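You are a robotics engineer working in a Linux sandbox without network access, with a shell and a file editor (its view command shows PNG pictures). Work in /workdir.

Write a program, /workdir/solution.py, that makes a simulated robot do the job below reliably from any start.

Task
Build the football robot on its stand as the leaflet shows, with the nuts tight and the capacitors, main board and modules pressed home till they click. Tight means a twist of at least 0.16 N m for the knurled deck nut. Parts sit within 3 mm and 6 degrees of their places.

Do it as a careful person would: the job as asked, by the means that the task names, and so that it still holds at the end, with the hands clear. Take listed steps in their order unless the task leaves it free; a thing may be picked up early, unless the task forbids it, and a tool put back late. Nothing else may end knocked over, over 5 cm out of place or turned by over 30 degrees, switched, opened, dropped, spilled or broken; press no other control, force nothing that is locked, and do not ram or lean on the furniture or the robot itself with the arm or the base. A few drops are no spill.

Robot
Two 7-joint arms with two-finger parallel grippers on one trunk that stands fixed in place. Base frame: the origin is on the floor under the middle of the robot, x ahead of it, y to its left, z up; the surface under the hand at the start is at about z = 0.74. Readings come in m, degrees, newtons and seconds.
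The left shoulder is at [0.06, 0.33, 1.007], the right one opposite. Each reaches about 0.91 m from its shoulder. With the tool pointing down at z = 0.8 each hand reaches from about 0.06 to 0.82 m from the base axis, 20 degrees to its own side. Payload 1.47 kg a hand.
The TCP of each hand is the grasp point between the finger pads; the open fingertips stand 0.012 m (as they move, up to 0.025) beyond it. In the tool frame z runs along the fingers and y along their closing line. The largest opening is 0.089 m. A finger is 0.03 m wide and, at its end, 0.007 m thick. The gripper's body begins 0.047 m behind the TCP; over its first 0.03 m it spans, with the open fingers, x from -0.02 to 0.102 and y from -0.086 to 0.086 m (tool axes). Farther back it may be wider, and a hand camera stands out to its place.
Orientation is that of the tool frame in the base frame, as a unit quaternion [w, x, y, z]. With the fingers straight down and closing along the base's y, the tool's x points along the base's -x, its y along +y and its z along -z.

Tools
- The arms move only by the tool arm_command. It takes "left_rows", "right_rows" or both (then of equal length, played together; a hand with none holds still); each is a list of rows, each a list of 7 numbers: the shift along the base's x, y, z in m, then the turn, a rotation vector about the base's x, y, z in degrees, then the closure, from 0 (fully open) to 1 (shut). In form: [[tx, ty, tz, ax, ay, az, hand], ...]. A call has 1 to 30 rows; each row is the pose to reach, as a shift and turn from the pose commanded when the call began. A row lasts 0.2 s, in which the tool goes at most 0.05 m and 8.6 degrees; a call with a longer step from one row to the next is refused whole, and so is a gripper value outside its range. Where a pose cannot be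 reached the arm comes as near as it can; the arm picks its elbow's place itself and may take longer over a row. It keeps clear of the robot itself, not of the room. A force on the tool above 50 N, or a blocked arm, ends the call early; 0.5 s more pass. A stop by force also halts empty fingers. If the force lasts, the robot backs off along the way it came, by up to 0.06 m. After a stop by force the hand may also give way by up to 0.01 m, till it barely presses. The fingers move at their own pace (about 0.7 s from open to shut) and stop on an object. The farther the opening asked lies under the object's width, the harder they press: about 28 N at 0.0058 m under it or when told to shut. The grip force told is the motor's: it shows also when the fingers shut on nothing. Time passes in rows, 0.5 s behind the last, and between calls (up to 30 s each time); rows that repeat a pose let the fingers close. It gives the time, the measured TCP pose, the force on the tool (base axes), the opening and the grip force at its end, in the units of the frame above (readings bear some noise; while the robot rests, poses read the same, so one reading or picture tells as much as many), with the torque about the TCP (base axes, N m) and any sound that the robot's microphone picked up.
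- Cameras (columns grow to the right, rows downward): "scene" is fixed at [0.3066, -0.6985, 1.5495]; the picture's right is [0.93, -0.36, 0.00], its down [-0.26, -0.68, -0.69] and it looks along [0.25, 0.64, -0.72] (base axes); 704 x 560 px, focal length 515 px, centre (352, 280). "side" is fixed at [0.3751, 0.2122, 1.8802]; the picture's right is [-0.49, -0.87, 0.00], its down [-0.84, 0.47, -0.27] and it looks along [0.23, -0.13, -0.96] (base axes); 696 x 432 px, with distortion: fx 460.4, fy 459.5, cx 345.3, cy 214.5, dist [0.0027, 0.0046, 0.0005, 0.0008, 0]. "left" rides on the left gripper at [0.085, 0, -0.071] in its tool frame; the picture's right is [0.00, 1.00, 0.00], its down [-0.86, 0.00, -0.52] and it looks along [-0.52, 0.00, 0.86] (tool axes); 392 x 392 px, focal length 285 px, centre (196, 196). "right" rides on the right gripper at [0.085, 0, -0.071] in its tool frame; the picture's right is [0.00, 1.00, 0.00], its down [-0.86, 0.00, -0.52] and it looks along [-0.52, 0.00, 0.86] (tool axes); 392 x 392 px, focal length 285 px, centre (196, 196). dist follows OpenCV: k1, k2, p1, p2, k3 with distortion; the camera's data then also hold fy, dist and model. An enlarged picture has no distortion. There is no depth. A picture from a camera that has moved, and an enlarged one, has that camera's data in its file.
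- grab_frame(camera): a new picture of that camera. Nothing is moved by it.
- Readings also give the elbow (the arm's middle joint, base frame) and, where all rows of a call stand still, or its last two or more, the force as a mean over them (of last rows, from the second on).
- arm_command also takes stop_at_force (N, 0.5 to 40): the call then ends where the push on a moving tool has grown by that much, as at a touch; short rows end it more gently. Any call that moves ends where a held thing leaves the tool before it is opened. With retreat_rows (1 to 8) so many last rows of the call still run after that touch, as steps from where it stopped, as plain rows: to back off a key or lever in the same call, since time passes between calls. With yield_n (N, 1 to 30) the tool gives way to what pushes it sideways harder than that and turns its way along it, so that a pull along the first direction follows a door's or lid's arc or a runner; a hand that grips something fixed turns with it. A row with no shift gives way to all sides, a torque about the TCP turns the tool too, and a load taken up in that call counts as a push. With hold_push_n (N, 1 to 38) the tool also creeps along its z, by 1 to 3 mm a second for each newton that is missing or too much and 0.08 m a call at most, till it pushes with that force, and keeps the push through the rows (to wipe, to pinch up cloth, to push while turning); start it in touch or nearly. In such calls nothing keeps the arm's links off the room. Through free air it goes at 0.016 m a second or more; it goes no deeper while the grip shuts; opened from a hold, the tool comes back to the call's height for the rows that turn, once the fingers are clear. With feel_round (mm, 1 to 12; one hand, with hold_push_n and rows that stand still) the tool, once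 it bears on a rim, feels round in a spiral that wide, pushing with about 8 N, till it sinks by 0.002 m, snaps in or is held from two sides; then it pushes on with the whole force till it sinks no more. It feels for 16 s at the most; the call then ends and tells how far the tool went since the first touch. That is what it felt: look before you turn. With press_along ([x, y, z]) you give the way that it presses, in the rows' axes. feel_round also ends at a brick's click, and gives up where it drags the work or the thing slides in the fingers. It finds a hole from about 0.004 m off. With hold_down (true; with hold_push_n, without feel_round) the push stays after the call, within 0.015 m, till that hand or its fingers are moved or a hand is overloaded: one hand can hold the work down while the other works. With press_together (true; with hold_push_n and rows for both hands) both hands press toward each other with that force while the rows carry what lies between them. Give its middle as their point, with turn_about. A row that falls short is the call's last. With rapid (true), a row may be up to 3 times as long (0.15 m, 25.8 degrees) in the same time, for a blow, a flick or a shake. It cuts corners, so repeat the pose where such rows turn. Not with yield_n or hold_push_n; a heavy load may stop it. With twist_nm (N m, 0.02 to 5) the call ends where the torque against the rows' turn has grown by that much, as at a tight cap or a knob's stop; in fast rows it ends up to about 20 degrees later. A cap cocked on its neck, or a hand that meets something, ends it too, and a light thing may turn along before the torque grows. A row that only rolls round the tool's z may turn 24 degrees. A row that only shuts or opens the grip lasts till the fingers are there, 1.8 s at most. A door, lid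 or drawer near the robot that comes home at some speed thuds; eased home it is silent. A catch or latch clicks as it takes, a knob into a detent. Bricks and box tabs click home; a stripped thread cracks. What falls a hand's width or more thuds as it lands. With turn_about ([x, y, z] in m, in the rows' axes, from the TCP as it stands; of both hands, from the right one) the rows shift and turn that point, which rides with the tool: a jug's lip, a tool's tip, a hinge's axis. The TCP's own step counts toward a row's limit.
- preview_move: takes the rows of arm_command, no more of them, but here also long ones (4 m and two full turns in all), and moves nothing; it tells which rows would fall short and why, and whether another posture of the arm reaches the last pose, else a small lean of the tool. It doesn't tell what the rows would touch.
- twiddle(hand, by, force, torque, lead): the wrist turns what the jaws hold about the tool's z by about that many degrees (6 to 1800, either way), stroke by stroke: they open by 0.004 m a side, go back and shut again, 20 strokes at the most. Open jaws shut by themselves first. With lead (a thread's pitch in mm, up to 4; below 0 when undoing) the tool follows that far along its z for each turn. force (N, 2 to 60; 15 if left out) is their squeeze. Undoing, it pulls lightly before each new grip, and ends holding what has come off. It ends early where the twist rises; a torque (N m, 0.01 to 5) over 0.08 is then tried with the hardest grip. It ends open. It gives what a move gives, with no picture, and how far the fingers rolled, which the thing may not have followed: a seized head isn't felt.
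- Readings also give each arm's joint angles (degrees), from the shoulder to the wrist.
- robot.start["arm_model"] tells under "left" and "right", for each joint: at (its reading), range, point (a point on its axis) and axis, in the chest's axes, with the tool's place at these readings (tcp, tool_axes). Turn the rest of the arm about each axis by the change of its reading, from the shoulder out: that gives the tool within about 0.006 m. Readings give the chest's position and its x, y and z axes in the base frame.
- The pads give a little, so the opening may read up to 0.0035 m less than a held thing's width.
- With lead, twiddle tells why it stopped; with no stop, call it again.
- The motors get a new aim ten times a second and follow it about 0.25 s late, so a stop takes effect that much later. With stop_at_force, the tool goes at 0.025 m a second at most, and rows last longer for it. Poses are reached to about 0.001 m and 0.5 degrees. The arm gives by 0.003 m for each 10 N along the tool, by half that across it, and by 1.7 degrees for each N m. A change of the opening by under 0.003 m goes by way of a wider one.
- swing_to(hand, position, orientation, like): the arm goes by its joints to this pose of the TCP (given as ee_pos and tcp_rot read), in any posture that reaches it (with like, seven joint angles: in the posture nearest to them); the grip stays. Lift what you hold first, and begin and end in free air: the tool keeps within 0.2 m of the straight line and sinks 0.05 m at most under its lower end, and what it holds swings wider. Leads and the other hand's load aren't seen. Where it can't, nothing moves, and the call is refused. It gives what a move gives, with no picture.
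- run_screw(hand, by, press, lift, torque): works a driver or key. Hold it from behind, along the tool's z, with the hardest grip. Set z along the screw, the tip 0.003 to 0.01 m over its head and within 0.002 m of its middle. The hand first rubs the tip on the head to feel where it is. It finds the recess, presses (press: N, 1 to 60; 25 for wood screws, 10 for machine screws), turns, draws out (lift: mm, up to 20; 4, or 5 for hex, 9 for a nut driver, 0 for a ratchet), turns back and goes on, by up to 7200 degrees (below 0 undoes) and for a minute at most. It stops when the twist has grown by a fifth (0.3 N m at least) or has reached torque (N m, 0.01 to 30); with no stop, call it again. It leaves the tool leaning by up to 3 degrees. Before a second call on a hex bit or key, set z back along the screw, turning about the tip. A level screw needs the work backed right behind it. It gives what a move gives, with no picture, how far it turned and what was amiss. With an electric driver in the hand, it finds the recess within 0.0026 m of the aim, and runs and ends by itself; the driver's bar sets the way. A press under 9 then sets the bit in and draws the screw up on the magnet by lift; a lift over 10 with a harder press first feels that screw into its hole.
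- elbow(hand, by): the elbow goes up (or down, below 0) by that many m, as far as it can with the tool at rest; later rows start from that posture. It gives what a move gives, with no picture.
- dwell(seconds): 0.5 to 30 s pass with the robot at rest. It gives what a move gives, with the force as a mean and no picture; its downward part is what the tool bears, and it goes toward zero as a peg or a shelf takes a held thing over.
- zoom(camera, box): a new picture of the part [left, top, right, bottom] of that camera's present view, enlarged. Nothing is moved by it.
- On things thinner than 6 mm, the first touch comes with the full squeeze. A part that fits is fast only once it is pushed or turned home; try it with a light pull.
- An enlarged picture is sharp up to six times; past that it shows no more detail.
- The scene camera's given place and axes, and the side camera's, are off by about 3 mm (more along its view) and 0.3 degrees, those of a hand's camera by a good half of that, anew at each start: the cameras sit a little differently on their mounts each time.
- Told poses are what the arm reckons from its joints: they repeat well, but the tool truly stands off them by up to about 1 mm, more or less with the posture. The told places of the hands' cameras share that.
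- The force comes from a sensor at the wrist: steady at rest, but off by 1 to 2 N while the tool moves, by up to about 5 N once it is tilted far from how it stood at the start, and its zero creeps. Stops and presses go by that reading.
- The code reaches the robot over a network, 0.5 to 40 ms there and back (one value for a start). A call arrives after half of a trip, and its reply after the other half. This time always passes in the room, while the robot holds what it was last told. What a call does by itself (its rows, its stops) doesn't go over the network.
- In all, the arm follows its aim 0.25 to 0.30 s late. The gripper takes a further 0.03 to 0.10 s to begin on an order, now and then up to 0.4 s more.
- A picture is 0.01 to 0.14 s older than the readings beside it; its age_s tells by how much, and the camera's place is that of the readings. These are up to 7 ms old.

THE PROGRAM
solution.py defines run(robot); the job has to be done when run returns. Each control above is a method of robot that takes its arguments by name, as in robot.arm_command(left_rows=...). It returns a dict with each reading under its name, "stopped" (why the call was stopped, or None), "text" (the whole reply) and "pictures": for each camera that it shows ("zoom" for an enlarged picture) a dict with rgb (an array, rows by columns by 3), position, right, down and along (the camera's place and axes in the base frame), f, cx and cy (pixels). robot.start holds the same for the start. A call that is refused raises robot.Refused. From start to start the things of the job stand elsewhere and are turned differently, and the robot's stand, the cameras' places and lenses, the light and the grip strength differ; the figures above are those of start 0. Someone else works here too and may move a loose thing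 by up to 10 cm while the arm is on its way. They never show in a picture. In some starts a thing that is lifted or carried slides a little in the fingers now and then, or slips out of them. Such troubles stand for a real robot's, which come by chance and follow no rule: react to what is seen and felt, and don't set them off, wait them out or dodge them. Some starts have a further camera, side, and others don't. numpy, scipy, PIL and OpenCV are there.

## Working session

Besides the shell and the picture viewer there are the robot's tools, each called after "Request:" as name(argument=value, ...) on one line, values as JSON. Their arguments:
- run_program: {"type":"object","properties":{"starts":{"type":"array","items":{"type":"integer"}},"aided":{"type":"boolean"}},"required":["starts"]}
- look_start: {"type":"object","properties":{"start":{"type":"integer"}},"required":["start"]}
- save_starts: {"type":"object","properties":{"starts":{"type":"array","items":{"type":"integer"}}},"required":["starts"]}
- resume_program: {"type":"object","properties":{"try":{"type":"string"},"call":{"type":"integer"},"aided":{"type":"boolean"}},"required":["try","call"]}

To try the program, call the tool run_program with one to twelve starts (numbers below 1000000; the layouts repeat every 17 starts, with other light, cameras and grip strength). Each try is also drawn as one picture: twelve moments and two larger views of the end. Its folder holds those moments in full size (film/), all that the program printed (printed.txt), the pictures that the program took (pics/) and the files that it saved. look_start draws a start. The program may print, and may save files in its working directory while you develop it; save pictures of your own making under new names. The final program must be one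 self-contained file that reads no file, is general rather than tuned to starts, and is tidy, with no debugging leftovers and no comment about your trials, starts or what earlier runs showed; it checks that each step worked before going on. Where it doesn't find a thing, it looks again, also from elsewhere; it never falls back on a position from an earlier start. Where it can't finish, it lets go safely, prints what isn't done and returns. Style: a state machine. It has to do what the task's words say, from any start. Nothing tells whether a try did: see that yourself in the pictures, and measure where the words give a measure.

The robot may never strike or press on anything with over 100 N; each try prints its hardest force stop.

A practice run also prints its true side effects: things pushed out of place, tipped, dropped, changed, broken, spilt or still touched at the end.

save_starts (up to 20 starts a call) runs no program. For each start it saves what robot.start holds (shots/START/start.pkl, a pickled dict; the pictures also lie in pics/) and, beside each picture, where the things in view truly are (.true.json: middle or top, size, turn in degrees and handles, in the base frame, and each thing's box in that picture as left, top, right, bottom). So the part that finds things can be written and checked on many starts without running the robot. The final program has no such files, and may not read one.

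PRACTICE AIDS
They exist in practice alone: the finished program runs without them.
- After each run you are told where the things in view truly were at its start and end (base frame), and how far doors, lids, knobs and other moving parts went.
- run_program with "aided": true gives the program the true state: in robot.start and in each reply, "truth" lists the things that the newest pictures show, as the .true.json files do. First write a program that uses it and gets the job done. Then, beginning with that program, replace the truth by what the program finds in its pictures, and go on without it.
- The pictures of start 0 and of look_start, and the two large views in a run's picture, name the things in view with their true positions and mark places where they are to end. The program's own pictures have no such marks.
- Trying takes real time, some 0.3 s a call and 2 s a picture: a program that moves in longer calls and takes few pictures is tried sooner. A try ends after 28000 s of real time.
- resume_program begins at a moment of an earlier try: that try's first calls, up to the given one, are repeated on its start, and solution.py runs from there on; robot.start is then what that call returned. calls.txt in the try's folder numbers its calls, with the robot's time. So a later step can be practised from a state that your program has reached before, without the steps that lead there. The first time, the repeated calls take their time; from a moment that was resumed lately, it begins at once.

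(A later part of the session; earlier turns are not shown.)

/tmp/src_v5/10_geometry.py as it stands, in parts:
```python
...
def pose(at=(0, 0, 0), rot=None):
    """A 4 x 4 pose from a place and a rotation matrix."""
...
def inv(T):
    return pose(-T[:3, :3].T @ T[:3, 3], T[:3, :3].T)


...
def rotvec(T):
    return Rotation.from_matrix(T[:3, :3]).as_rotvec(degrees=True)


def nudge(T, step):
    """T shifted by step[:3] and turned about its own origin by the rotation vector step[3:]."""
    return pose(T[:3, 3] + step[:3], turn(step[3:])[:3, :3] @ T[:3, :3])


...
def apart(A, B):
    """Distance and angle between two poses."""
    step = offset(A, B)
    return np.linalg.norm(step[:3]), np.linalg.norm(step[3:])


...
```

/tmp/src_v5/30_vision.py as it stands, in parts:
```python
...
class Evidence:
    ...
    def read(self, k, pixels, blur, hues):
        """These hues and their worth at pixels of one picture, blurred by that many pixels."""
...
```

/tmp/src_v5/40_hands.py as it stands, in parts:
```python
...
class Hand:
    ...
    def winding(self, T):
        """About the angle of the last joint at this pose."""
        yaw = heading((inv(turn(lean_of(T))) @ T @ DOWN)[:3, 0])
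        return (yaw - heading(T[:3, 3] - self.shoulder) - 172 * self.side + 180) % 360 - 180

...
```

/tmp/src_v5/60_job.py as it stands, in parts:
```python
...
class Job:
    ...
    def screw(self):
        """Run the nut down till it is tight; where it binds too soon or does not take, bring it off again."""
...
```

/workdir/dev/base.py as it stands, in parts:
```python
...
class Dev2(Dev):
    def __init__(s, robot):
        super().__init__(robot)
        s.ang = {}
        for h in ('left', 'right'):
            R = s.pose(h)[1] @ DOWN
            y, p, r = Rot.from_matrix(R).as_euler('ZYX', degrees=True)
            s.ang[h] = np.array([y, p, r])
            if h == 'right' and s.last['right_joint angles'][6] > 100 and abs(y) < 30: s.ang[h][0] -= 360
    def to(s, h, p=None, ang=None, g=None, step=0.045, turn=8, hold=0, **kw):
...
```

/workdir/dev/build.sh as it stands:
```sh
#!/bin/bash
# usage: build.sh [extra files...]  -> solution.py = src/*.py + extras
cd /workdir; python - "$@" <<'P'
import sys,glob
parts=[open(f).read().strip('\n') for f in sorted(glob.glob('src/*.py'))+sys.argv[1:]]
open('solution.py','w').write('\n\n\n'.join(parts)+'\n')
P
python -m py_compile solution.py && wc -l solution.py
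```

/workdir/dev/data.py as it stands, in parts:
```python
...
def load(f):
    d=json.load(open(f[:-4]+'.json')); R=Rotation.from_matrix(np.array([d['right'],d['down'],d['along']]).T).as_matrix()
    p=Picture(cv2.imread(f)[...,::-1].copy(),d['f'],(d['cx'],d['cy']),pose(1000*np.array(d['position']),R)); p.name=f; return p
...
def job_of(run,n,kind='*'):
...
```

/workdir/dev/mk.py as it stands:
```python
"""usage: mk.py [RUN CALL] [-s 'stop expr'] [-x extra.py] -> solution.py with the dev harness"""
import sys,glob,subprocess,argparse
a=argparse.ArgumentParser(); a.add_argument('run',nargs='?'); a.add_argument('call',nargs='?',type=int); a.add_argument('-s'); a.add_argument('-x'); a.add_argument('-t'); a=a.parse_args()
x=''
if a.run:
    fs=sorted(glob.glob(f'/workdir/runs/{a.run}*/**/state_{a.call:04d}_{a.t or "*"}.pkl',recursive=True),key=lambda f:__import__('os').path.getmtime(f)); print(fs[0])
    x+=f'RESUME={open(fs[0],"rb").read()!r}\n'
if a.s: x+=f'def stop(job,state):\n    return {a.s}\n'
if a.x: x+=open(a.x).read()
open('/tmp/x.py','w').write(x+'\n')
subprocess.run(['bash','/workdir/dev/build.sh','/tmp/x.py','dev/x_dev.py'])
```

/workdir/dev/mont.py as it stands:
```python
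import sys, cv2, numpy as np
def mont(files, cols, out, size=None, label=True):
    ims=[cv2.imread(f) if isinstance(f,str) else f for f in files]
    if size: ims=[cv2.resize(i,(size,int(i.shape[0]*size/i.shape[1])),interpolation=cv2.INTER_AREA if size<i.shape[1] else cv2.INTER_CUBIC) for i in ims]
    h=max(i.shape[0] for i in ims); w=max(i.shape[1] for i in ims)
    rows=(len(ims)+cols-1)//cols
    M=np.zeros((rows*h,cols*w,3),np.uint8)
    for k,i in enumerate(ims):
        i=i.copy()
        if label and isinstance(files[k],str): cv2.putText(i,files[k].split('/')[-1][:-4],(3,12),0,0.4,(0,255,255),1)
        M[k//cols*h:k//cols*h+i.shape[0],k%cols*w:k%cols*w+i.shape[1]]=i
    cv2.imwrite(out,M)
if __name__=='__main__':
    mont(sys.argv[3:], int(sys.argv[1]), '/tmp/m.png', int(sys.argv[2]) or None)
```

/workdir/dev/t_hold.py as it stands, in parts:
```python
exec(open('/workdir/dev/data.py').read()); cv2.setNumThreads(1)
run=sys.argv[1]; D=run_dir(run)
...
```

```bash
cd /workdir; cat > dev/t_screw.py <<'EOF'
exec(open('/workdir/dev/data.py').read())
for seat_at in (2180,9999,600):
    job,d=job_of('022_start2',621,'SCREW'); hand=job.hand; last=dict(d['last'])
    class Fake:
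        Refused=ValueError; T=hand.pose.copy(); total=0; calls=0
        def reply(s,closure,stopped=None):
            x,y,z,w=Rotation.from_matrix(s.T[:3,:3]).as_quat(); s.calls+=1
            return dict(last,right_ee_pos=s.T[:3,3]/1000,right_tcp_rot=[w,x,y,z],right_opening=max(89*(1-closure),22.5)/1000,stopped=stopped,text='',**{'right_joint angles':[0,0,0,0,0,0,-hand.winding(s.T)]})
        def twiddle(s,**k): print(k); s.total=0; return s.reply(1,'it has come off its thread and is still held')
        def arm_command(s,right_rows,twist_nm=None,stop_at_force=None):
            T0=s.T; assert 1<=len(right_rows)<=30
            for r in right_rows:
                T=nudge(T0,np.r_[np.array(r[:3])*1000,r[3:6]]); dd,a=apart(T,s.T); rv=rotvec(inv(s.T)@T)
                assert dd<50 and (a<8.6 or a<24 and np.hypot(*rv[:2])<0.1 and dd<0.2),(dd,a,rv)
                if stop_at_force and s.total>0: return s.reply(r[6],'force')
                s.T=T
                if twist_nm:
                    s.total+=a
                    if s.total>seat_at: return s.reply(r[6],'torque')
            return s.reply(r[6])
    hand.robot=Fake(); logs=[]; job.log=lambda *a:logs.append(a)
    try: print(job.screw(),job.fast)
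    except Trouble as e: print('trouble',e,job.held is not None)
    print(len(logs),logs[0][1:4],logs[-1][1:4],hand.robot.calls)
EOF
python dev/t_screw.py && python dev/mk.py
```

```text
State.VERIFY True
13 (0.24, np.float64(168.0), array([ 0.  ,  0.  , -0.47])) (0.24, np.float64(2184.0), array([ 0.  ,  0.  , -6.07])) 55
State.VERIFY False
21 (0.24, np.float64(168.0), array([ 0.  ,  0.  , -0.47])) (0.17, np.float64(3528.0), array([ 0.  ,  0.  , -7.61])) 88
{'hand': 'right', 'by': -1800, 'lead': -1.0, 'force': 30, 'torque': 0.5}
trouble the nut does not run down True
4 (0.24, np.float64(168.0), array([ 0.  ,  0.  , -0.47])) (0.24, np.float64(609.0), array([ 0.  ,  0.  , -1.69])) 20
2171 solution.py
```

Request:
run_program(starts=[27,29,30,31,32,33,34,42], aided=true)

```text
start 27: the program ran to its end; ended at 2021 s after 966 calls; force stops 0; side effects: none; picture: runs/025_start27/film.png
truly, at the start (base frame, m): drive unit middle [0.412, 0.349, 0.759], turned -14.0 degrees; drive unit middle [0.603, 0.519, 0.759], turned 88.0 degrees; drive unit middle [0.449, 0.238, 0.776], turned 177.0 degrees; drive unit middle [0.418, -0.087, 0.759], turned -24.0 degrees; kicker solenoid middle [0.475, -0.216, 0.754], turned -109.0 degrees; dribbler head middle [0.473, -0.527, 0.767], turned -110.0 degrees; spacer sleeve middle [0.712, -0.254, 0.778], turned -91.0 degrees; spacer sleeve middle [0.71, -0.309, 0.778], turned -91.0 degrees; spacer sleeve middle [0.709, -0.364, 0.778], turned -91.0 degrees; deck plate middle [0.616, 0.17, 0.747], turned -87.0 degrees; battery pack middle [0.635, -0.449, 0.795], turned 123.0 degrees; kicker capacitor middle [0.59, -0.398, 0.765], turned 53.0 degrees; kicker capacitor middle [0.466, -0.093, 0.751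], turned 4.0 degrees; knurled deck nut middle [0.504, -0.362, 0.747], turned -63.0 degrees; knurled deck nut middle [0.456, -0.137, 0.747], turned 48.0 degrees; knurled deck nut middle [0.744, -0.177, 0.747], turned -44.0 degrees
truly, at the end (base frame, m): drive unit middle [0.549, -0.106, 0.792], turned -122.0 degrees; drive unit middle [0.551, 0.008, 0.792], turned 120.0 degrees; drive unit middle [0.632, -0.097, 0.792], turned -45.0 degrees; drive unit middle [0.633, -0.004, 0.792], turned 43.0 degrees; kicker solenoid middle [0.557, -0.049, 0.782], turned -91.0 degrees; dribbler head middle [0.525, -0.048, 0.795], turned -91.0 degrees; spacer sleeve middle [0.61, -0.05, 0.797], turned -74.0 degrees; spacer sleeve middle [0.594, -0.125, 0.797], turned -116.0 degrees; spacer sleeve middle [0.596, 0.027, 0.797], turned -56.0 degrees; deck plate middle [0.593, -0.05, 0.833], turned -91.0 degrees; battery pack middle [0.653, -0.05, 0.823], turned 89.0 degrees; kicker capacitor middle [0.586, -0.084, 0.793], turned 101.0 degrees; kicker capacitor middle [0.587, -0.016, 0.793], turned -126.0 degrees; knurled deck nut middle [0.596, 0.026, 0.836], turned 96.0 degrees; knurled deck nut middle [0.61, -0.05, 0.836], turned 171.0 degrees; knurled deck nut middle [0.594, -0.126, 0.836], turned 2.0 degrees
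calls 966 real 2443 {'arm_command': 1732, 'grab_frame': 3, 'zoom': 173, 'swing_to': 3, 'elbow': 5} cpu 246 left 0

start 29: the program ran to its end; ended at 2012 s after 979 calls; force stops 0; side effects: none; picture: runs/025_start29/film.png
truly, at the start (base frame, m): drive unit middle [0.479, 0.343, 0.759], turned -177.0 degrees; drive unit middle [0.42, 0.513, 0.759], turned 157.0 degrees; drive unit middle [0.366, 0.158, 0.759], turned 47.0 degrees; drive unit middle [0.407, -0.031, 0.759], turned -76.0 degrees; kicker solenoid middle [0.412, -0.272, 0.754], turned -153.0 degrees; dribbler head middle [0.406, -0.372, 0.767], turned -138.0 degrees; spacer sleeve middle [0.556, -0.268, 0.778], turned -89.0 degrees; spacer sleeve middle [0.557, -0.323, 0.778], turned -89.0 degrees; spacer sleeve middle [0.558, -0.378, 0.778], turned -89.0 degrees; deck plate middle [0.609, 0.171, 0.747], turned -1.0 degrees; battery pack middle [0.695, -0.438, 0.795], turned 99.0 degrees; kicker capacitor middle [0.51, -0.167, 0.765], turned -173.0 degrees; kicker capacitor middle [0.764, -0.249, 0.765], turned 59.0 degrees; knurled deck nut middle [0.39, -0.122, 0.747], turned 80.0 degrees; knurled deck nut middle [0.404, -0.18, 0.747], turned -118.0 degrees; knurled deck nut middle [0.602, -0.182, 0.747], turned 106.0 degrees
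truly, at the end (base frame, m): drive unit middle [0.5, -0.108, 0.792], turned -122.0 degrees; drive unit middle [0.501, 0.006, 0.792], turned 121.0 degrees; drive unit middle [0.583, -0.005, 0.792], turned 44.0 degrees; drive unit middle [0.582, -0.098, 0.792], turned -45.0 degrees; kicker solenoid middle [0.507, -0.051, 0.782], turned -90.0 degrees; dribbler head middle [0.474, -0.051, 0.795], turned -90.0 degrees; spacer sleeve middle [0.56, -0.051, 0.797], turned -143.0 degrees; spacer sleeve middle [0.544, -0.127, 0.797], turned -100.0 degrees; spacer sleeve middle [0.545, 0.025, 0.797], turned -120.0 degrees; deck plate middle [0.543, -0.052, 0.833], turned -91.0 degrees; battery pack middle [0.603, -0.052, 0.823], turned -91.0 degrees; kicker capacitor middle [0.536, -0.085, 0.793], turned 89.0 degrees; kicker capacitor middle [0.537, -0.017, 0.793], turned 162.0 degrees; knurled deck nut middle [0.544, -0.127, 0.836], turned -150.0 degrees; knurled deck nut middle [0.545, 0.025, 0.836], turned -149.0 degrees; knurled deck nut middle [0.56, -0.051, 0.836], turned -90.0 degrees
pick: the drive has slipped out
calls 979 real 2457 {'arm_command': 1747, 'grab_frame': 3, 'zoom': 169, 'elbow': 3, 'swing_to': 2} cpu 242 left 0

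start 30: the program ran to its end; ended at 1983 s after 957 calls; force stops 0; side effects: none; picture: runs/025_start30/film.png
truly, at the start (base frame, m): drive unit middle [0.522, 0.362, 0.76], turned -91.0 degrees; drive unit middle [0.379, 0.245, 0.759], turned 91.0 degrees; drive unit middle [0.407, 0.352, 0.776], turned -178.0 degrees; drive unit middle [0.335, 0.423, 0.759], turned 86.0 degrees; kicker solenoid middle [0.409, 0.116, 0.754], turned 25.0 degrees; dribbler head middle [0.574, -0.406, 0.767], turned -7.0 degrees; spacer sleeve middle [0.632, -0.11, 0.778], turned -92.0 degrees; spacer sleeve middle [0.631, -0.165, 0.778], turned -92.0 degrees; spacer sleeve middle [0.629, -0.22, 0.778], turned -92.0 degrees; deck plate middle [0.564, 0.272, 0.747], turned -91.0 degrees; battery pack middle [0.497, -0.157, 0.795], turned -104.0 degrees; kicker capacitor middle [0.761, -0.186, 0.765], turned 167.0 degrees; kicker capacitor middle [0.348, -0.198, 0.765], turned -120.0 degrees; knurled deck nut middle [0.403, 0.045, 0.747], turned -79.0 degrees; knurled deck nut middle [0.546, -0.215, 0.747], turned -31.0 degrees; knurled deck nut middle [0.456, -0.092, 0.747], turned 48.0 degrees
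truly, at the end (base frame, m): drive unit middle [0.501, -0.006, 0.792], turned -122.0 degrees; drive unit middle [0.584, 0.096, 0.792], turned 44.0 degrees; drive unit middle [0.584, 0.003, 0.792], turned -45.0 degrees; drive unit middle [0.502, 0.107, 0.792], turned 121.0 degrees; kicker solenoid middle [0.509, 0.05, 0.782], turned -91.0 degrees; dribbler head middle [0.476, 0.051, 0.795], turned 89.0 degrees; spacer sleeve middle [0.56, 0.05, 0.797], turned 116.0 degrees; spacer sleeve middle [0.544, -0.026, 0.797], turned 129.0 degrees; spacer sleeve middle [0.546, 0.126, 0.797], turned -56.0 degrees; deck plate middle [0.544, 0.05, 0.833], turned -91.0 degrees; battery pack middle [0.604, 0.049, 0.823], turned -91.0 degrees; kicker capacitor middle [0.538, 0.084, 0.793], turned -44.0 degrees; knurled deck nut middle [0.561, 0.05, 0.836], turned -101.0 degrees; knurled deck nut middle [0.547, 0.126, 0.836], turned -128.0 degrees; knurled deck nut middle [0.545, -0.026, 0.836], turned 100.0 degrees; main board middle [0.508, 0.05, 0.845], turned -91.0 degrees
pick: the fingers closed to 0 mm on the deck
calls 957 real 2510 {'arm_command': 1784, 'grab_frame': 4, 'zoom': 177, 'elbow': 8} cpu 229 left 0

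start 31: the program ran to its end; ended at 3401 s after 1620 calls; force stops 0; side effects: none; picture: runs/025_start31/film.png
truly, at the start (base frame, m): drive unit middle [0.348, 0.308, 0.759], turned 90.0 degrees; drive unit middle [0.395, 0.379, 0.765], turned 177.0 degrees; drive unit middle [0.417, 0.202, 0.776], turned 177.0 degrees; drive unit middle [0.34, -0.097, 0.759], turned 172.0 degrees; kicker solenoid middle [0.703, -0.051, 0.754], turned -180.0 degrees; dribbler head middle [0.801, -0.323, 0.767], turned -73.0 degrees; spacer sleeve middle [0.598, -0.224, 0.778], turned -83.0 degrees; spacer sleeve middle [0.605, -0.279, 0.778], turned -83.0 degrees; spacer sleeve middle [0.612, -0.334, 0.778], turned -83.0 degrees; deck plate middle [0.6, 0.182, 0.747], turned -20.0 degrees; battery pack middle [0.462, -0.493, 0.795], turned -132.0 degrees; kicker capacitor middle [0.721, -0.457, 0.765], turned -87.0 degrees; kicker capacitor middle [0.71, -0.129, 0.765], turned 56.0 degrees; knurled deck nut middle [0.333, 0.068, 0.747], turned -47.0 degrees; knurled deck nut middle [0.505, -0.236, 0.747], turned 21.0 degrees; knurled deck nut middle [0.459, -0.212, 0.747], turned -170.0 degrees
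truly, at the end (base frame, m): drive unit middle [0.5, 0.01, 0.795], turned 121.0 degrees; drive unit middle [0.5, -0.104, 0.792], turned -121.0 degrees; drive unit middle [0.581, -0.092, 0.793], turned -44.0 degrees; drive unit middle [0.581, 0.0, 0.795], turned 45.0 degrees; kicker solenoid middle [0.507, -0.046, 0.783], turned -90.0 degrees; dribbler head middle [0.474, -0.047, 0.796], turned 90.0 degrees; spacer sleeve middle [0.559, -0.046, 0.799], turned -105.0 degrees; spacer sleeve middle [0.545, -0.122, 0.797], turned -158.0 degrees; spacer sleeve middle [0.544, 0.03, 0.801], turned -157.0 degrees; deck plate middle [0.542, -0.048, 0.835], turned -90.0 degrees; battery pack middle [0.462, -0.493, 0.795], turned -132.0 degrees; kicker capacitor middle [0.536, -0.012, 0.796], turned -26.0 degrees; kicker capacitor middle [0.536, -0.08, 0.794], turned 37.0 degrees; knurled deck nut middle [0.544, 0.029, 0.84], turned -149.0 degrees; knurled deck nut middle [0.544, -0.123, 0.835], turned -82.0 degrees; knurled deck nut middle [0.559, -0.047, 0.838], turned -94.0 degrees
pick: the fingers closed to 0 mm on the solenoid
screw: row 1 steps farther than a row can; nothing moved
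pick: the nut does not come up
pick: the nut does not come up
pick: the nut does not come up
pick: the nut does not come up
pick: the nut does not come up
pick: the nut does not come up
pick: the nut does not come up
pick: the nut does not come up
pick: the nut does not come up
screw: the nut does not run down
insert: the radio does not go in
recover: the radio does not come up
pick: the radio does not come up
insert: the radio does not go in
insert: the radio does not go in
insert: the radio does not go in
insert: the radio does not go in
insert: the radio does not go in
insert: the radio does not go in
insert: the radio does not go in
insert: the radio does not go in
insert: the radio does not go in
insert: the radio does not go in
insert: the radio does not go in
insert: the radio does not go in
insert: the radio does not go in
insert: the radio does not go in
insert: the radio does not go in
insert: the radio does not go in
insert: the radio does not go in
not done: press the radio home
not done: fit the battery
calls 1620 real 4555 {'arm_command': 3394, 'grab_frame': 3, 'zoom': 255, 'elbow': 5, 'swing_to': 4, 'twiddle': 302} cpu 300 left 2

start 32: the program ran to its end; ended at 2116 s after 1014 calls; force stops 0; side effects: none; picture: runs/025_start32/film.png
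truly, at the start (base frame, m): drive unit middle [0.377, 0.287, 0.766], turned -180.0 degrees; drive unit middle [0.588, 0.328, 0.768], turned 103.0 degrees; drive unit middle [0.397, 0.151, 0.776], turned 180.0 degrees; drive unit middle [0.403, -0.085, 0.759], turned -35.0 degrees; kicker solenoid middle [0.52, -0.308, 0.754], turned 164.0 degrees; dribbler head middle [0.449, -0.302, 0.767], turned 61.0 degrees; spacer sleeve middle [0.622, -0.308, 0.778], turned -90.0 degrees; spacer sleeve middle [0.622, -0.363, 0.778], turned -90.0 degrees; spacer sleeve middle [0.622, -0.418, 0.778], turned -90.0 degrees; deck plate middle [0.605, 0.12, 0.747], turned 97.0 degrees; battery pack middle [0.531, -0.497, 0.795], turned 3.0 degrees; kicker capacitor middle [0.666, -0.117, 0.765], turned -176.0 degrees; kicker capacitor middle [0.356, -0.483, 0.765], turned 62.0 degrees; knurled deck nut middle [0.37, -0.319, 0.747], turned 100.0 degrees; knurled deck nut middle [0.372, -0.403, 0.747], turned -149.0 degrees; knurled deck nut middle [0.72, -0.333, 0.747], turned 158.0 degrees
truly, at the end (base frame, m): drive unit middle [0.5, -0.158, 0.792], turned -122.0 degrees; drive unit middle [0.501, -0.043, 0.792], turned 120.0 degrees; drive unit middle [0.583, -0.148, 0.792], turned -45.0 degrees; drive unit middle [0.584, -0.056, 0.792], turned 43.0 degrees; kicker solenoid middle [0.508, -0.101, 0.782], turned -91.0 degrees; dribbler head middle [0.475, -0.1, 0.795], turned 89.0 degrees; spacer sleeve middle [0.561, -0.101, 0.797], turned -68.0 degrees; spacer sleeve middle [0.544, -0.177, 0.797], turned 171.0 degrees; spacer sleeve middle [0.547, -0.025, 0.797], turned -123.0 degrees; deck plate middle [0.544, -0.102, 0.833], turned -91.0 degrees; battery pack middle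 [0.604, -0.103, 0.823], turned -90.0 degrees; kicker capacitor middle [0.537, -0.135, 0.793], turned -75.0 degrees; kicker capacitor middle [0.538, -0.067, 0.793], turned 47.0 degrees; knurled deck nut middle [0.56, -0.101, 0.836], turned 77.0 degrees; knurled deck nut middle [0.547, -0.025, 0.836], turned 92.0 degrees; knurled deck nut middle [0.544, -0.177, 0.836], turned -174.0 degrees
pick: the nut has slipped out
align: stopped in row 16 (right hand): the held thing left the tool; the commanded pose is now the measured one
calls 1014 real 2653 {'arm_command': 1925, 'grab_frame': 3, 'zoom': 187, 'elbow': 5} cpu 238 left 0

start 33: the program ran to its end; ended at 2266 s after 933 calls; force stops 0; side effects: none; picture: runs/025_start33/film.png
truly, at the start (base frame, m): drive unit middle [0.446, 0.332, 0.759], turned -82.0 degrees; drive unit middle [0.497, 0.496, 0.763], turned 66.0 degrees; drive unit middle [0.565, 0.564, 0.759], turned 2.0 degrees; drive unit middle [0.476, 0.065, 0.759], turned 82.0 degrees; kicker solenoid middle [0.608, -0.476, 0.754], turned -59.0 degrees; dribbler head middle [0.596, -0.154, 0.767], turned -120.0 degrees; spacer sleeve middle [0.742, -0.17, 0.778], turned -89.0 degrees; spacer sleeve middle [0.743, -0.225, 0.778], turned -89.0 degrees; spacer sleeve middle [0.743, -0.28, 0.778], turned -89.0 degrees; deck plate middle [0.701, 0.301, 0.747], turned -27.0 degrees; battery pack middle [0.66, -0.224, 0.795], turned -87.0 degrees; kicker capacitor middle [0.431, -0.118, 0.765], turned -10.0 degrees; kicker capacitor middle [0.476, -0.175, 0.765], turned 136.0 degrees; knurled deck nut middle [0.656, -0.284, 0.747], turned -45.0 degrees; knurled deck nut middle [0.482, -0.307, 0.747], turned -9.0 degrees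; knurled deck nut middle [0.78, -0.1, 0.747], turned -99.0 degrees
truly, at the end (base frame, m): drive unit middle [0.602, -0.057, 0.792], turned -120.0 degrees; drive unit middle [0.684, 0.046, 0.792], turned 44.0 degrees; drive unit middle [0.601, 0.056, 0.792], turned 122.0 degrees; drive unit middle [0.684, -0.046, 0.792], turned -44.0 degrees; kicker solenoid middle [0.609, 0.0, 0.782], turned -90.0 degrees; dribbler head middle [0.576, 0.0, 0.795], turned -90.0 degrees; spacer sleeve middle [0.661, 0.0, 0.797], turned -81.0 degrees; spacer sleeve middle [0.646, -0.076, 0.797], turned -74.0 degrees; spacer sleeve middle [0.646, 0.076, 0.797], turned -63.0 degrees; deck plate middle [0.644, -0.001, 0.834], turned -90.0 degrees; battery pack middle [0.66, -0.224, 0.795], turned -87.0 degrees; kicker capacitor middle [0.637, 0.034, 0.793], turned 15.0 degrees; kicker capacitor middle [0.638, -0.034, 0.793], turned 161.0 degrees; knurled deck nut middle [0.656, -0.284, 0.747], turned -45.0 degrees; knurled deck nut middle [0.482, -0.307, 0.747], turned -9.0 degrees; knurled deck nut middle [0.449, -0.001, 0.747], turned -102.0 degrees
not done: screw the nut tight
not done: screw the nut tight
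not done: screw the nut tight
not done: press the board home
not done: press the gyro home
not done: press the radio home
not done: fit the battery
calls 933 real 2496 {'arm_command': 1662, 'grab_frame': 3, 'zoom': 190, 'swing_to': 3, 'elbow': 1} cpu 357 left 7

start 34: the program ran to its end; ended at 2512 s after 1162 calls; force stops 0; side effects: none; picture: runs/025_start34/film.png
truly, at the start (base frame, m): drive unit middle [0.79, 0.404, 0.759], turned 60.0 degrees; drive unit middle [0.433, 0.415, 0.759], turned 88.0 degrees; drive unit middle [0.508, 0.041, 0.768], turned 179.0 degrees; drive unit middle [0.411, 0.253, 0.759], turned 127.0 degrees; kicker solenoid middle [0.459, -0.076, 0.754], turned -147.0 degrees; dribbler head middle [0.546, -0.32, 0.767], turned 32.0 degrees; spacer sleeve middle [0.759, -0.188, 0.778], turned -88.0 degrees; spacer sleeve middle [0.76, -0.242, 0.778], turned -88.0 degrees; spacer sleeve middle [0.762, -0.297, 0.778], turned -88.0 degrees; deck plate middle [0.654, 0.169, 0.747], turned -101.0 degrees; battery pack middle [0.671, -0.446, 0.795], turned -90.0 degrees; kicker capacitor middle [0.486, -0.452, 0.765], turned -101.0 degrees; kicker capacitor middle [0.648, -0.176, 0.765], turned -56.0 degrees; knurled deck nut middle [0.598, -0.424, 0.747], turned 134.0 degrees; knurled deck nut middle [0.593, -0.196, 0.747], turned 66.0 degrees; knurled deck nut middle [0.495, -0.148, 0.747], turned -116.0 degrees
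truly, at the end (base frame, m): drive unit middle [0.628, -0.113, 0.793], turned -111.0 degrees; drive unit middle [0.706, -0.086, 0.796], turned -34.0 degrees; drive unit middle [0.687, 0.004, 0.795], turned 56.0 degrees; kicker solenoid middle [0.624, -0.056, 0.783], turned -78.0 degrees; dribbler head middle [0.592, -0.063, 0.795], turned 102.0 degrees; spacer sleeve middle [0.674, -0.045, 0.8], turned -53.0 degrees; spacer sleeve middle [0.677, -0.123, 0.799], turned -67.0 degrees; spacer sleeve middle [0.644, 0.026, 0.799], turned -24.0 degrees; deck plate middle [0.657, -0.048, 0.836], turned -77.0 degrees; battery pack middle [0.671, -0.446, 0.795], turned -90.0 degrees; kicker capacitor middle [0.645, -0.016, 0.795], turned 175.0 degrees; kicker capacitor middle [0.659, -0.083, 0.795], turned -82.0 degrees; knurled deck nut middle [0.643, 0.026, 0.842], turned 15.0 degrees; knurled deck nut middle [0.673, -0.045, 0.839], turned -90.0 degrees; knurled deck nut middle [0.675, -0.122, 0.838], turned -42.0 degrees; main board middle [0.695, 0.465, 0.755], turned 37.0 degrees
pick: the nut has slipped out
screw: row 1 steps farther than a row can; nothing moved
pick: the nut does not come up
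pick: the nut does not come up
pick: the nut does not come up
pick: the nut does not come up
pick: the nut does not come up
pick: the nut does not come up
pick: the nut does not come up
pick: the nut does not come up
pick: the nut does not come up
pick: the nut does not come up
pick: the nut has slipped out
align: stopped in row 29 (left hand): the held thing left the tool; the commanded pose is now the measured one
align: stopped in row 21 (left hand): the held thing left the tool; the commanded pose is now the measured one
insert: the nut does not go in
screw: row 1 steps farther than a row can; nothing moved
not done: screw the nut tight
not done: press the board home
not done: press the gyro home
not done: press the radio home
not done: fit the battery
calls 1162 real 3037 {'arm_command': 2192, 'grab_frame': 2, 'zoom': 206, 'elbow': 5, 'swing_to': 6} cpu 331 left 5

start 42: the program ran to its end; ended at 2073 s after 1016 calls; force stops 0; side effects: none; picture: runs/025_start42/film.png
truly, at the start (base frame, m): drive unit middle [0.336, 0.191, 0.759], turned 93.0 degrees; drive unit middle [0.374, 0.278, 0.765], turned 180.0 degrees; drive unit middle [0.367, 0.072, 0.759], turned 65.0 degrees; drive unit middle [0.33, -0.009, 0.759], turned 120.0 degrees; kicker solenoid middle [0.527, -0.571, 0.754], turned 69.0 degrees; dribbler head middle [0.381, -0.437, 0.767], turned -166.0 degrees; spacer sleeve middle [0.654, -0.231, 0.778], turned -88.0 degrees; spacer sleeve middle [0.656, -0.286, 0.778], turned -88.0 degrees; spacer sleeve middle [0.658, -0.341, 0.778], turned -88.0 degrees; deck plate middle [0.565, 0.188, 0.747], turned -75.0 degrees; battery pack middle [0.511, -0.273, 0.795], turned -76.0 degrees; kicker capacitor middle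 [0.381, -0.152, 0.765], turned -1.0 degrees; kicker capacitor middle [0.736, -0.325, 0.765], turned -124.0 degrees; knurled deck nut middle [0.651, -0.488, 0.747], turned -104.0 degrees; knurled deck nut middle [0.516, -0.19, 0.747], turned -85.0 degrees; knurled deck nut middle [0.651, -0.164, 0.747], turned 101.0 degrees
truly, at the end (base frame, m): drive unit middle [0.502, 0.006, 0.792], turned 120.0 degrees; drive unit middle [0.583, -0.005, 0.792], turned 44.0 degrees; drive unit middle [0.583, -0.097, 0.792], turned -45.0 degrees; drive unit middle [0.501, -0.107, 0.792], turned -122.0 degrees; kicker solenoid middle [0.508, -0.05, 0.782], turned -91.0 degrees; dribbler head middle [0.475, -0.049, 0.795], turned -90.0 degrees; spacer sleeve middle [0.561, -0.051, 0.797], turned 82.0 degrees; spacer sleeve middle [0.545, -0.127, 0.797], turned 66.0 degrees; spacer sleeve middle [0.546, 0.025, 0.797], turned -121.0 degrees; deck plate middle [0.543, -0.052, 0.833], turned -91.0 degrees; battery pack middle [0.603, -0.052, 0.823], turned -91.0 degrees; kicker capacitor middle [0.537, -0.085, 0.793], turned -104.0 degrees; kicker capacitor middle [0.538, -0.017, 0.793], turned -17.0 degrees; knurled deck nut middle [0.546, 0.025, 0.836], turned 81.0 degrees; knurled deck nut middle [0.56, -0.051, 0.836], turned -104.0 degrees; knurled deck nut middle [0.544, -0.127, 0.836], turned 62.0 degrees
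pick: the solenoid has slipped out
align: stopped in row 8 (right hand): the held thing left the tool; the commanded pose is now the measured one
calls 1016 real 2449 {'arm_command': 1744, 'grab_frame': 3, 'zoom': 175, 'elbow': 21, 'swing_to': 10} cpu 215 left 0
```

```bash
cd /workdir; grep -n -B14 -A14 "steps farther" runs/025_start31/log.txt | cut -c1-190; echo ======; grep -n -B8 -A3 "steps farther" runs/025_start34/log.txt | cut -c1-190
```

```text
394-764 INSERT nut t1986 r1636 tangle 19 40
395-     767 over 16.14 [ 0.01  0.41 16.14  0.03  0.18  0.11]
396-     768 down 7.44 [ 0.31  0.61  7.44  0.11  0.26 -0.05] [-0.4  0.3 -0.5] True [] [ 227.  264. 1244.]
397-768 SCREW nut t1993 r1641 tangle 19 40
398-     776 stroke 0.24 168.21 [ 0.    0.42 -0.17] [ 0.7  2.4 -0.4] 0.01 22.90
399-     780 stroke 0.24 336.04 [-1.1  -0.48 -0.97] [-3.9 -0.8  0.8] -0.02 22.90
400-     784 stroke 0.24 503.99 [ 0.4   0.12 -1.57] [-0.2  0.6  0.1] -0.01 22.90
401-     788 stroke 0.24 671.70 [ 0.3   0.32 -1.87] [0.4 2.  0.2] 0.01 22.90
402-     792 stroke 0.24 839.75 [ 0.4   0.02 -1.87] [-1.3 -0.1 -0.2] -0.02 22.00
403-     796 stroke 0.24 1007.85 [ 0.3   0.72 -3.77] [ 1.8  1.7 -0.2] -0.01 22.90
404-     800 stroke 0.24 1175.69 [ 0.6   0.52 -3.07] [ 1.2  2.1 -0.4] 0.01 22.90
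405-     804 stroke 0.24 1343.76 [ 0.    0.52 -3.87] [0.4 0.4 0. ] 0.01 22.90
406-     808 stroke 0.24 1511.82 [ 0.    0.42 -4.87] [-0.1  0.1 -0.1] -0.03 22.90
407-     812 stroke 0.24 1679.94 [ 0.9   0.52 -5.87] [0.8 2.  0. ] 0.00 22.00
408:     814 trouble row 1 steps farther than a row can; nothing moved
409-814 RECOVER nut t2106 r1712 tangle 26 40
410-816 INSPECT nut t2107 r1714 tangle 27 40
411-    [548.  25. 837.] merit 1.75 borne 0.72 [truth-est [ 0.1 -0.3 -0.4] tilt 0/0 yaw 70.0/-92]
412-823 PLAN nut t2130 r1732 tangle 26 40
413-    left w22.6 lean 0>0 tilt 0>0 open 39 final True goal [547.  25. 828.]
414-823 PICK nut t2131 r1732 tangle 26 40
415-     826 hover 0.67 [truth-est [ 0.2 -0.5 -0.5] tilt 0/0 yaw 70.0/-46]
416-     831 grip 22.30 22.60 [-0.1   0.37  0.12]
417-     835 trouble the nut does not come up
418-835 RECOVER nut t2153 r1760 tangle 34 40
419-836 INSPECT nut t2153 r1761 tangle 34 40
420-    [547.  25. 837.] merit 1.72 borne 0.68 [truth-est [-0.4 -0.2 -0.4] tilt 0/0 yaw 72.0/-47]
421-843 PLAN nut t2171 r1780 tangle 57 40
422-    left w22.6 lean 0>0 tilt 0>0 open 39 final True goal [547.  25. 828.]
======
392-769 INSERT nut t2086 r1615 tangle 48 57
393-     772 over 16.83 [-0.44  0.27 16.83  0.22 -0.13  0.07]
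394-     773 down 14.03 [ 0.06  0.17 14.03  0.18 -0.02  0.12] [-0.9  0.8 -0.3] True [] [ 244.  164. 1172.]
395-      ! 774 stopped in row 3 (left hand): it sank and bears again, or is held from two sides; the commanded pose is now the measured one
396-     774 felt 5.94 [-1.54  0.07  5.93  0.42 -0.91  0.58] [0.21 0.91 6.72] the left tool went since the first touch: [-0.0018, 0.0005, -0.0015]
397-774 SCREW nut t2112 r1629 tangle 49 57
398-     782 stroke 0.24 168.43 [ 2.06  2.22 -0.57] [ 1.1  3.4 -0.3] 0.04 22.70
399-     786 stroke 0.24 337.06 [ 1.36  1.92 -0.57] [1.4 2.6 0.1] 0.04 22.40
400:     788 trouble row 1 steps farther than a row can; nothing moved
401-788 RECOVER nut t2135 r1646 tangle 29 57
402-790 INSPECT nut t2136 r1648 tangle 29 57
403-    [643.  27. 848.] merit 1.41 borne 0.51 [truth-est [ 0.8  0.3 -6.8] tilt 0/180 yaw -167.0/19]
--
565-     1144 held 0.46 [-0.08 -0.01 -0.02  0.01 -0.29  0.  ] 0.53 [ 0.7   0.04 -1.04  0.03 -1.52  0.  ] 22.40
566-     1145 deck 0.09 [ 0.08  0.24  0.02  0.2   0.06 -0.2 ]
567-1145 INSERT nut t2955 r2471 tangle 34 57
568-     1148 over 16.37 [ 0.55  0.2  16.37 -0.    0.    0.42]
569-     1149 down 14.67 [ 0.15 -0.1  14.67  0.11 -0.04  0.32] [-0.5  1.1 -5. ] True [] [ 235.  221. 1222.]
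570-     1150 felt 8.69 [-0.95  2.7   8.67 -0.7   0.5  -0.54] [-0.52 -0.9  -0.86] the left tool went since the first touch: [-0.001, 0.0032, -0.0062]
571-1150 SCREW nut t3013 r2493 tangle 32 57
572-     1157 stroke 0.24 168.02 [-0.66 -1.44 -0.82] [-1.6 -2.3  0.4] 0.03 22.40
573:     1159 trouble row 1 steps farther than a row can; nothing moved
574-1159 RECOVER nut t3031 r2504 tangle 25 57
575-1161 INSPECT nut t3033 r2507 tangle 25 57
576-    [644.  25. 835.] merit 1.42 borne 0.63 [truth-est [-1.3  0.9  6.5] tilt 2/0 yaw 15.0/30]
```

```bash
cd /workdir; grep -n -E "nut" runs/025_start33/log.txt | grep -v chassis | head -5; awk '/CHOOSE nut/{f=1} f' runs/025_start33/log.txt | grep -v -E " (held|hover|grip) " | cut -c1-170 | head -50
```

```text
287:509 CHOOSE nut t1472 r1141 tangle 56 17
288:509 INSPECT nut t1472 r1141 tangle 56 17
290:517 PLAN nut t1491 r1164 tangle 43 38
292:517 PICK nut t1501 r1164 tangle 43 38
296:526 STAGE nut t1520 r1191 tangle 43 16
509 CHOOSE nut t1472 r1141 tangle 56 17
509 INSPECT nut t1472 r1141 tangle 56 17
    [ 779. -101.  747.] merit 1.44 borne 0.41 [truth-est [ 0.6  0.7 -0.1] tilt 0/0 yaw -99.0/-49]
517 PLAN nut t1491 r1164 tangle 43 38
    right w22.6 lean 12>12 tilt 0>0 open 39 final False goal [449.   0. 740.]
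517 PICK nut t1501 r1164 tangle 43 38
526 STAGE nut t1520 r1191 tangle 43 16
     529 staged [-0.2 -0.1  0.4] 0.40
531 INSPECT nut t1531 r1204 tangle 43 24
    [450.   1. 748.] merit 1.50 borne 0.49 [truth-est [-0.1  0.3 -0.9] tilt 0/0 yaw -51.0/-0]
538 PLAN nut t1545 r1223 tangle 43 28
    left w22.6 lean 0>0 tilt 0>0 open 39 final False goal [449.   0. 740.]
538 PICK nut t1553 r1223 tangle 43 28
546 STAGE nut t1576 r1250 tangle 71 28
     549 staged [ 0.7 -0.5 -0.1] 0.56
551 INSPECT nut t1592 r1263 tangle 64 28
    [450.  -1. 747.] merit 1.57 borne 0.54 [truth-est [ 0.4  0.7 -0.1] tilt 0/0 yaw -127.0/40]
557 PLAN nut t1606 r1278 tangle 78 28
    right w22.6 lean 0>0 tilt 0>0 open 39 final False goal [449.   0. 740.]
557 PICK nut t1612 r1278 tangle 78 28
565 STAGE nut t1634 r1303 tangle 52 43
     568 staged [0.2 0.4 0.9] 0.19
570 INSPECT nut t1651 r1316 tangle 52 51
    [450.   1. 747.] merit 1.54 borne 0.51 [truth-est [ 0.3 -0.5 -0.3] tilt 0/0 yaw 142.0/0]
577 PLAN nut t1668 r1334 tangle 52 52
    left w22.6 lean 0>0 tilt 0>0 open 39 final False goal [449.   0. 740.]
577 PICK nut t1674 r1334 tangle 52 52
588 STAGE nut t1695 r1364 tangle 89 30
     591 staged [ 0.8 -0.3  0. ] 0.44
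593 INSPECT nut t1703 r1375 tangle 94 30
    [449.  -1. 747.] merit 1.53 borne 0.49 [truth-est [-0.1  0.2 -0.1] tilt 0/0 yaw 174.0/0]
599 PLAN nut t1714 r1390 tangle 86 30
    right w22.6 lean 0>0 tilt 0>0 open 39 final False goal [449.   0. 740.]
599 PICK nut t1720 r1390 tangle 86 30
610 STAGE nut t1742 r1421 tangle 43 48
     614 staged [0.  0.8 0.8] 0.03
616 INSPECT nut t1760 r1436 tangle 43 59
    [450.   0. 747.] merit 1.48 borne 0.45 [truth-est [ 0.4 -0.1 -0.2] tilt 0/0 yaw 37.0/140]
623 PLAN nut t1773 r1453 tangle 43 63
    right w22.6 lean 0>0 tilt 0>0 open 39 final False goal [449.   0. 740.]
623 PICK nut t1779 r1453 tangle 43 63
633 STAGE nut t1793 r1473 tangle 43 52
     637 staged [0.3 0.3 0.7] 0.25
639 INSPECT nut t1808 r1488 tangle 43 65
    [449.   0. 747.] merit 1.50 borne 0.47 [truth-est [ 0.9 -0.2 -0.2] tilt 0/0 yaw -88.0/-0]
646 PLAN nut t1821 r1505 tangle 43 67
    left w22.6 lean 0>0 tilt 0>0 open 39 final False goal [449.   0. 740.]
646 PICK nut t1829 r1505 tangle 43 67
654 STAGE nut t1849 r1534 tangle 74 39
     657 staged [ 1.   0.1 -0.5] -0.13
```

```bash
cd /workdir; for r in 025_start30 025_start31 022_start5 022_start6; do echo == $r; grep -B8 -A6 "fingers closed" runs/$r/log.txt | grep -v -E "PLAN|CHOOSE" | cut -c1-150; done; python - <<'EOF'
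import pickle,glob
for r in sorted(glob.glob('/workdir/runs/02[25]_start*'))+['/workdir/runs/021_start9','/workdir/runs/016_start1','/workdir/runs/016_start4']:
    f=sorted(glob.glob(r+'/state_*_PLAN.pkl'))[0]; d=pickle.load(open(f,'rb'))
    print(r[-12:],[T[:2,3].round(0) for n,T,*_ in d['things'] if n=='chassis'],end='; ')
EOF
```

```text
== 025_start30
483 INSPECT deck t1494 r1086 tangle 25 39
    [564. 273. 748.] merit 1.52 borne 0.60 [truth-est [-0.5 -1.2 -1.2] tilt 0/0 yaw -91.0/-90]
    left w13.9 lean 0>0 tilt 0>0 open 30 final True goal [536.  50. 826.]
489 PICK deck t1508 r1104 tangle 9 39
     492 hover 0.58 [truth-est [-0.5 -1.4 -0.8] tilt 0/0 yaw -91.0/-90]
     497 grip 0.00 13.90 [0.25 0.03 0.56]
     497 trouble the fingers closed to 0 mm on the deck
497 RECOVER deck t1517 r1116 tangle 5 39
499 INSPECT deck t1519 r1119 tangle 5 39
    [566. 337. 749.] merit 1.56 borne 0.65 [truth-est [-0.3 -0.  -1.7] tilt 0/0 yaw -92.0/-92]
506 INSPECT deck t1533 r1136 tangle 13 39
    [566. 337. 748.] merit 1.57 borne 0.64 [truth-est [-0.4  0.  -1.5] tilt 0/0 yaw -92.0/-92]
== 025_start31
49 INSPECT solenoid t447 r102 tangle 28 82
    [703. -50. 756.] merit 1.43 borne 0.43 [truth-est [ 0.4 -0.9 -1.6] tilt 0/0 yaw -180.0/-180]
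    right w26 lean 0>0 tilt 0>0 open 42 final True goal [518. -50. 768.]
57 PICK solenoid t463 r120 tangle 28 37
     61 hover 0.51 [truth-est [ 0.4 -1.3 -1.7] tilt 0/0 yaw -180.0/-180]
     66 grip 0.00 26 [ 0.17 -0.12  0.32]
     66 trouble the fingers closed to 0 mm on the solenoid
66 RECOVER solenoid t479 r144 tangle 28 40
68 INSPECT solenoid t481 r146 tangle 28 39
    [723.   3. 756.] merit 1.36 borne 0.44 [truth-est [-0.1 -0.8 -1.6] tilt 0/0 yaw 178.0/178]
77 INSPECT solenoid t507 r166 tangle 28 15
    [723.   3. 756.] merit 1.45 borne 0.48 [truth-est [ 0.2 -0.6 -1.8] tilt 0/0 yaw 178.0/179]
== 022_start5
477 INSPECT deck t1632 r1035 tangle 17 15
    [625. 152. 748.] merit 1.62 borne 0.67 [truth-est [ 0.9  0.5 -1.1] tilt 0/0 yaw -91.0/-90]
    left w13.9 lean 0>0 tilt 0>0 open 30 final True goal [ 535. -102.  826.]
485 PICK deck t1662 r1062 tangle 30 27
     489 hover 0.61 [truth-est [ 0.4 -0.2 -0.7] tilt 0/0 yaw -91.0/-90]
     494 grip 0.00 13.90 [-0.08 -0.24  0.2 ]
     494 trouble the fingers closed to 0 mm on the deck
494 RECOVER deck t1684 r1080 tangle 22 27
496 INSPECT deck t1686 r1082 tangle 22 27
    [574. 151. 749.] merit 1.58 borne 0.69 [truth-est [ 0.1  0.2 -1.6] tilt 0/0 yaw -90.0/-89]
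503 INSPECT deck t1705 r1099 tangle 32 27
    [574. 151. 748.] merit 1.62 borne 0.66 [truth-est [ 0.1  0.  -1.4] tilt 0/0 yaw -90.0/-89]
== 022_start6
172 INSPECT drive t928 r379 tangle 21 48
    [308. 221. 760.] merit 1.31 borne 0.42 [truth-est [-3.7 -0.8 -1. ] tilt 95/93 yaw -113.0/-107]
    right w56.6 lean 45>35 tilt 93>13 open 73 final False goal [ 472. -147.  743.]
179 PICK drive t967 r396 tangle 61 48
     185 hover 0.61 [truth-est [-3.8 -0.5 -1. ] tilt 95/93 yaw -113.0/-107]
     190 grip 62.80 56.60 [-0.49 -0.7   2.39]
     190 trouble the fingers closed to 63 mm on the drive
190 RECOVER drive t1008 r442 tangle 30 42
192 INSPECT drive t1011 r444 tangle 30 44
    [307. 223. 760.] merit 1.33 borne 0.46 [truth-est [-0.8  0.2 -1.2] tilt 95/94 yaw -115.0/-118]
    left w56.6 lean 34>47 tilt 94>13 open 63 final False goal [ 475. -150.  743.]
201 PICK drive t1048 r473 tangle 12 50
--
752 INSPECT gyro t3264 r2078 tangle 63 29
    [ 566. -433.  749.] merit 1.74 borne 0.71 
    right w22.8 lean 0>0 tilt 0>0 open 39 final True goal [507.  16. 842.]
760 PICK gyro t3281 r2103 tangle 45 72
     764 hover 0.75 
     767 grip 0.00 22.80 [0.22 0.76 0.18]
     767 trouble the fingers closed to 0 mm on the gyro
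767 RECOVER gyro t3291 r2119 tangle 45 37
769 INSPECT gyro t3292 r2121 tangle 45 41
    [ 577. -486.  749.] merit 1.82 borne 0.78 
784 INSPECT gyro t3322 r2156 tangle 45 11
    [ 577. -486.  749.] merit 1.80 borne 0.77 
/022_start10 [array([585., -50.])]; /022_start11 [array([536., -51.])]; s/022_start2 [array([585.,  50.])]; s/022_start3 [array([535., -50.])]; s/022_start5 [array([ 535., -101.])]; s/022_start6 [array([535.,  50.])]; s/022_start7 [array([585.,   0.])]; /025_start27 [array([585., -50.])]; /025_start29 [array([536., -52.])]; /025_start30 [array([535.,  51.])]; /025_start31 [array([535., -50.])]; /025_start32 [array([ 535., -101.])]; /025_start33 [array([635.,  -0.])]; /025_start34 [array([635., -50.])]; /025_start42 [array([535., -50.])]; s/021_start9 [array([635., 101.])]; s/016_start1 [array([ 535., -100.])]; s/016_start4 [array([586., -50.])]; 
```

```bash
cd /workdir; for r in 025_start29 025_start32 025_start42 025_start34; do echo == $r; grep -A9 -E "slipped out|trouble stopped" runs/$r/log.txt | grep -v -E " (held|hover|grip) |PLAN|CHOOSE" | cut -c1-150 | head -40; done
```

```text
== 025_start29
     299 trouble the drive has slipped out
299 RECOVER drive t1011 r676 tangle 90 20
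301 INSPECT drive t1013 r678 tangle 69 20
    [429. 511. 759.] merit 1.51 borne 0.59 [truth-est [-0.6 -0.8  0.4] tilt 95/95 yaw 155.0/153]
    left w56.6 lean 47>35 tilt 95>13 open 73 final False goal [500. 497. 743.]
310 PICK drive t1036 r702 tangle 44 20
== 025_start32
     661 trouble the nut has slipped out
661 RECOVER nut t1855 r1432 tangle 14 10
663 INSPECT nut t1856 r1434 tangle 14 11
    [ 723. -335.  747.] merit 1.37 borne 0.35 [truth-est [ 0.4  0.6 -0.3] tilt 0/0 yaw 155.0/-88]
    right w22.6 lean 0>0 tilt 0>0 open 39 final True goal [ 546. -178.  828.]
670 PICK nut t1872 r1454 tangle 14 7
--
934 RECOVER radio t2435 r1933 tangle 38 16
935 INSPECT radio t2435 r1934 tangle 38 16
    [ 360. -285.  750.] merit 1.57 borne 0.59 
949 INSPECT radio t2461 r1968 tangle 38 37
    [ 360. -284.  750.] merit 1.65 borne 0.64 
    right w25.8 lean 0>0 tilt 0>0 open 42 final True goal [507. -69. 842.]
955 PICK radio t2472 r1984 tangle 38 5
== 025_start42
     66 trouble the solenoid has slipped out
66 RECOVER solenoid t470 r142 tangle 32 43
68 INSPECT solenoid t472 r144 tangle 32 46
    [ 521. -564.  754.] merit 1.42 borne 0.46 [truth-est [ 1.7 -0.5 -0.2] tilt 0/1 yaw 94.0/95]
    right w26 lean 1>0 tilt 1>0 open 42 final True goal [518. -50. 768.]
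76 PICK solenoid t488 r165 tangle 32 37
--
88 RECOVER solenoid t506 r188 tangle 32 43
89 INSPECT solenoid t507 r188 tangle 32 43
    [ 524. -534.  755.] merit 1.24 borne 0.41 [truth-est [ 1.  -0.9 -0.4] tilt 90/91 yaw 20.0/-13]
    right w70 lean 55>36 tilt 91>0 open 86 final False goal [ 509. -502.  740.]
97 PICK solenoid t531 r210 tangle 32 62
== 025_start34
     630 trouble the nut has slipped out
630 RECOVER nut t1774 r1340 tangle 43 43
632 INSPECT nut t1776 r1342 tangle 43 46
    [ 493. -145.  747.] merit 1.54 borne 0.52 [truth-est [ 0.7  0.  -0.1] tilt 0/0 yaw -99.0/42]
    right w22.6 lean 0>0 tilt 0>0 open 39 final True goal [ 646. -125.  828.]
640 PICK nut t1792 r1363 tangle 43 66
--
     1029 trouble the nut has slipped out
1029 RECOVER nut t2629 r2190 tangle 23 57
      ! swing 1033 left [-19.3, -28.1, -8.5, 124.6, -3.8, 83.1, -46.2]
1033 INSPECT nut t2636 r2200 tangle 19 57
    [646.  34. 847.] merit 1.79 borne 0.73 [truth-est [-0.4 -0.2 -2.2] tilt 2/2 yaw -166.0/-126]
1049 INSPECT nut t2674 r2239 tangle 48 57
    [646.  34. 847.] merit 1.63 borne 0.70 [truth-est [-0.5 -0.1 -2.1] tilt 2/2 yaw -166.0/-126]
    left w22.6 lean 2>0 tilt 2>0 open 39 final True goal [644.  25. 828.]
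1056 PICK nut t2690 r2261 tangle 48 57
--
1064 RECOVER nut t2726 r2285 tangle 24 57
1065 INSPECT nut t2726 r2285 tangle 24 57
    [646.  26. 846.] merit 1.41 borne 0.71 [truth-est [ 0.1 -0.1 -2.1] tilt 2/3 yaw 76.0/178]
1080 INSPECT nut t2762 r2324 tangle 30 57
    [646.  26. 846.] merit 1.40 borne 0.69 [truth-est [-0.3 -0.1 -2.5] tilt 2/2 yaw 76.0/178]
    left w22.6 lean 2>0 tilt 2>0 open 39 final True goal [644.  25. 828.]
1086 PICK nut t2774 r2341 tangle 11 57
--
1097 RECOVER nut t2806 r2365 tangle 26 57
1098 INSPECT nut t2807 r2366 tangle 26 57
    [647.  34. 847.] merit 1.74 borne 0.69 [truth-est [-0.2  0.3 -2. ] tilt 2/3 yaw 170.0/153]
1112 INSPECT nut t2853 r2407 tangle 44 57
    [647.  33. 847.] merit 1.42 borne 0.63 [truth-est [-0.1  0.6 -2.2] tilt 2/3 yaw 170.0/153]
    left w22.6 lean 3>0 tilt 3>0 open 39 final True goal [644.  25. 828.]
1118 PICK nut t2868 r2429 tangle 38 57
```

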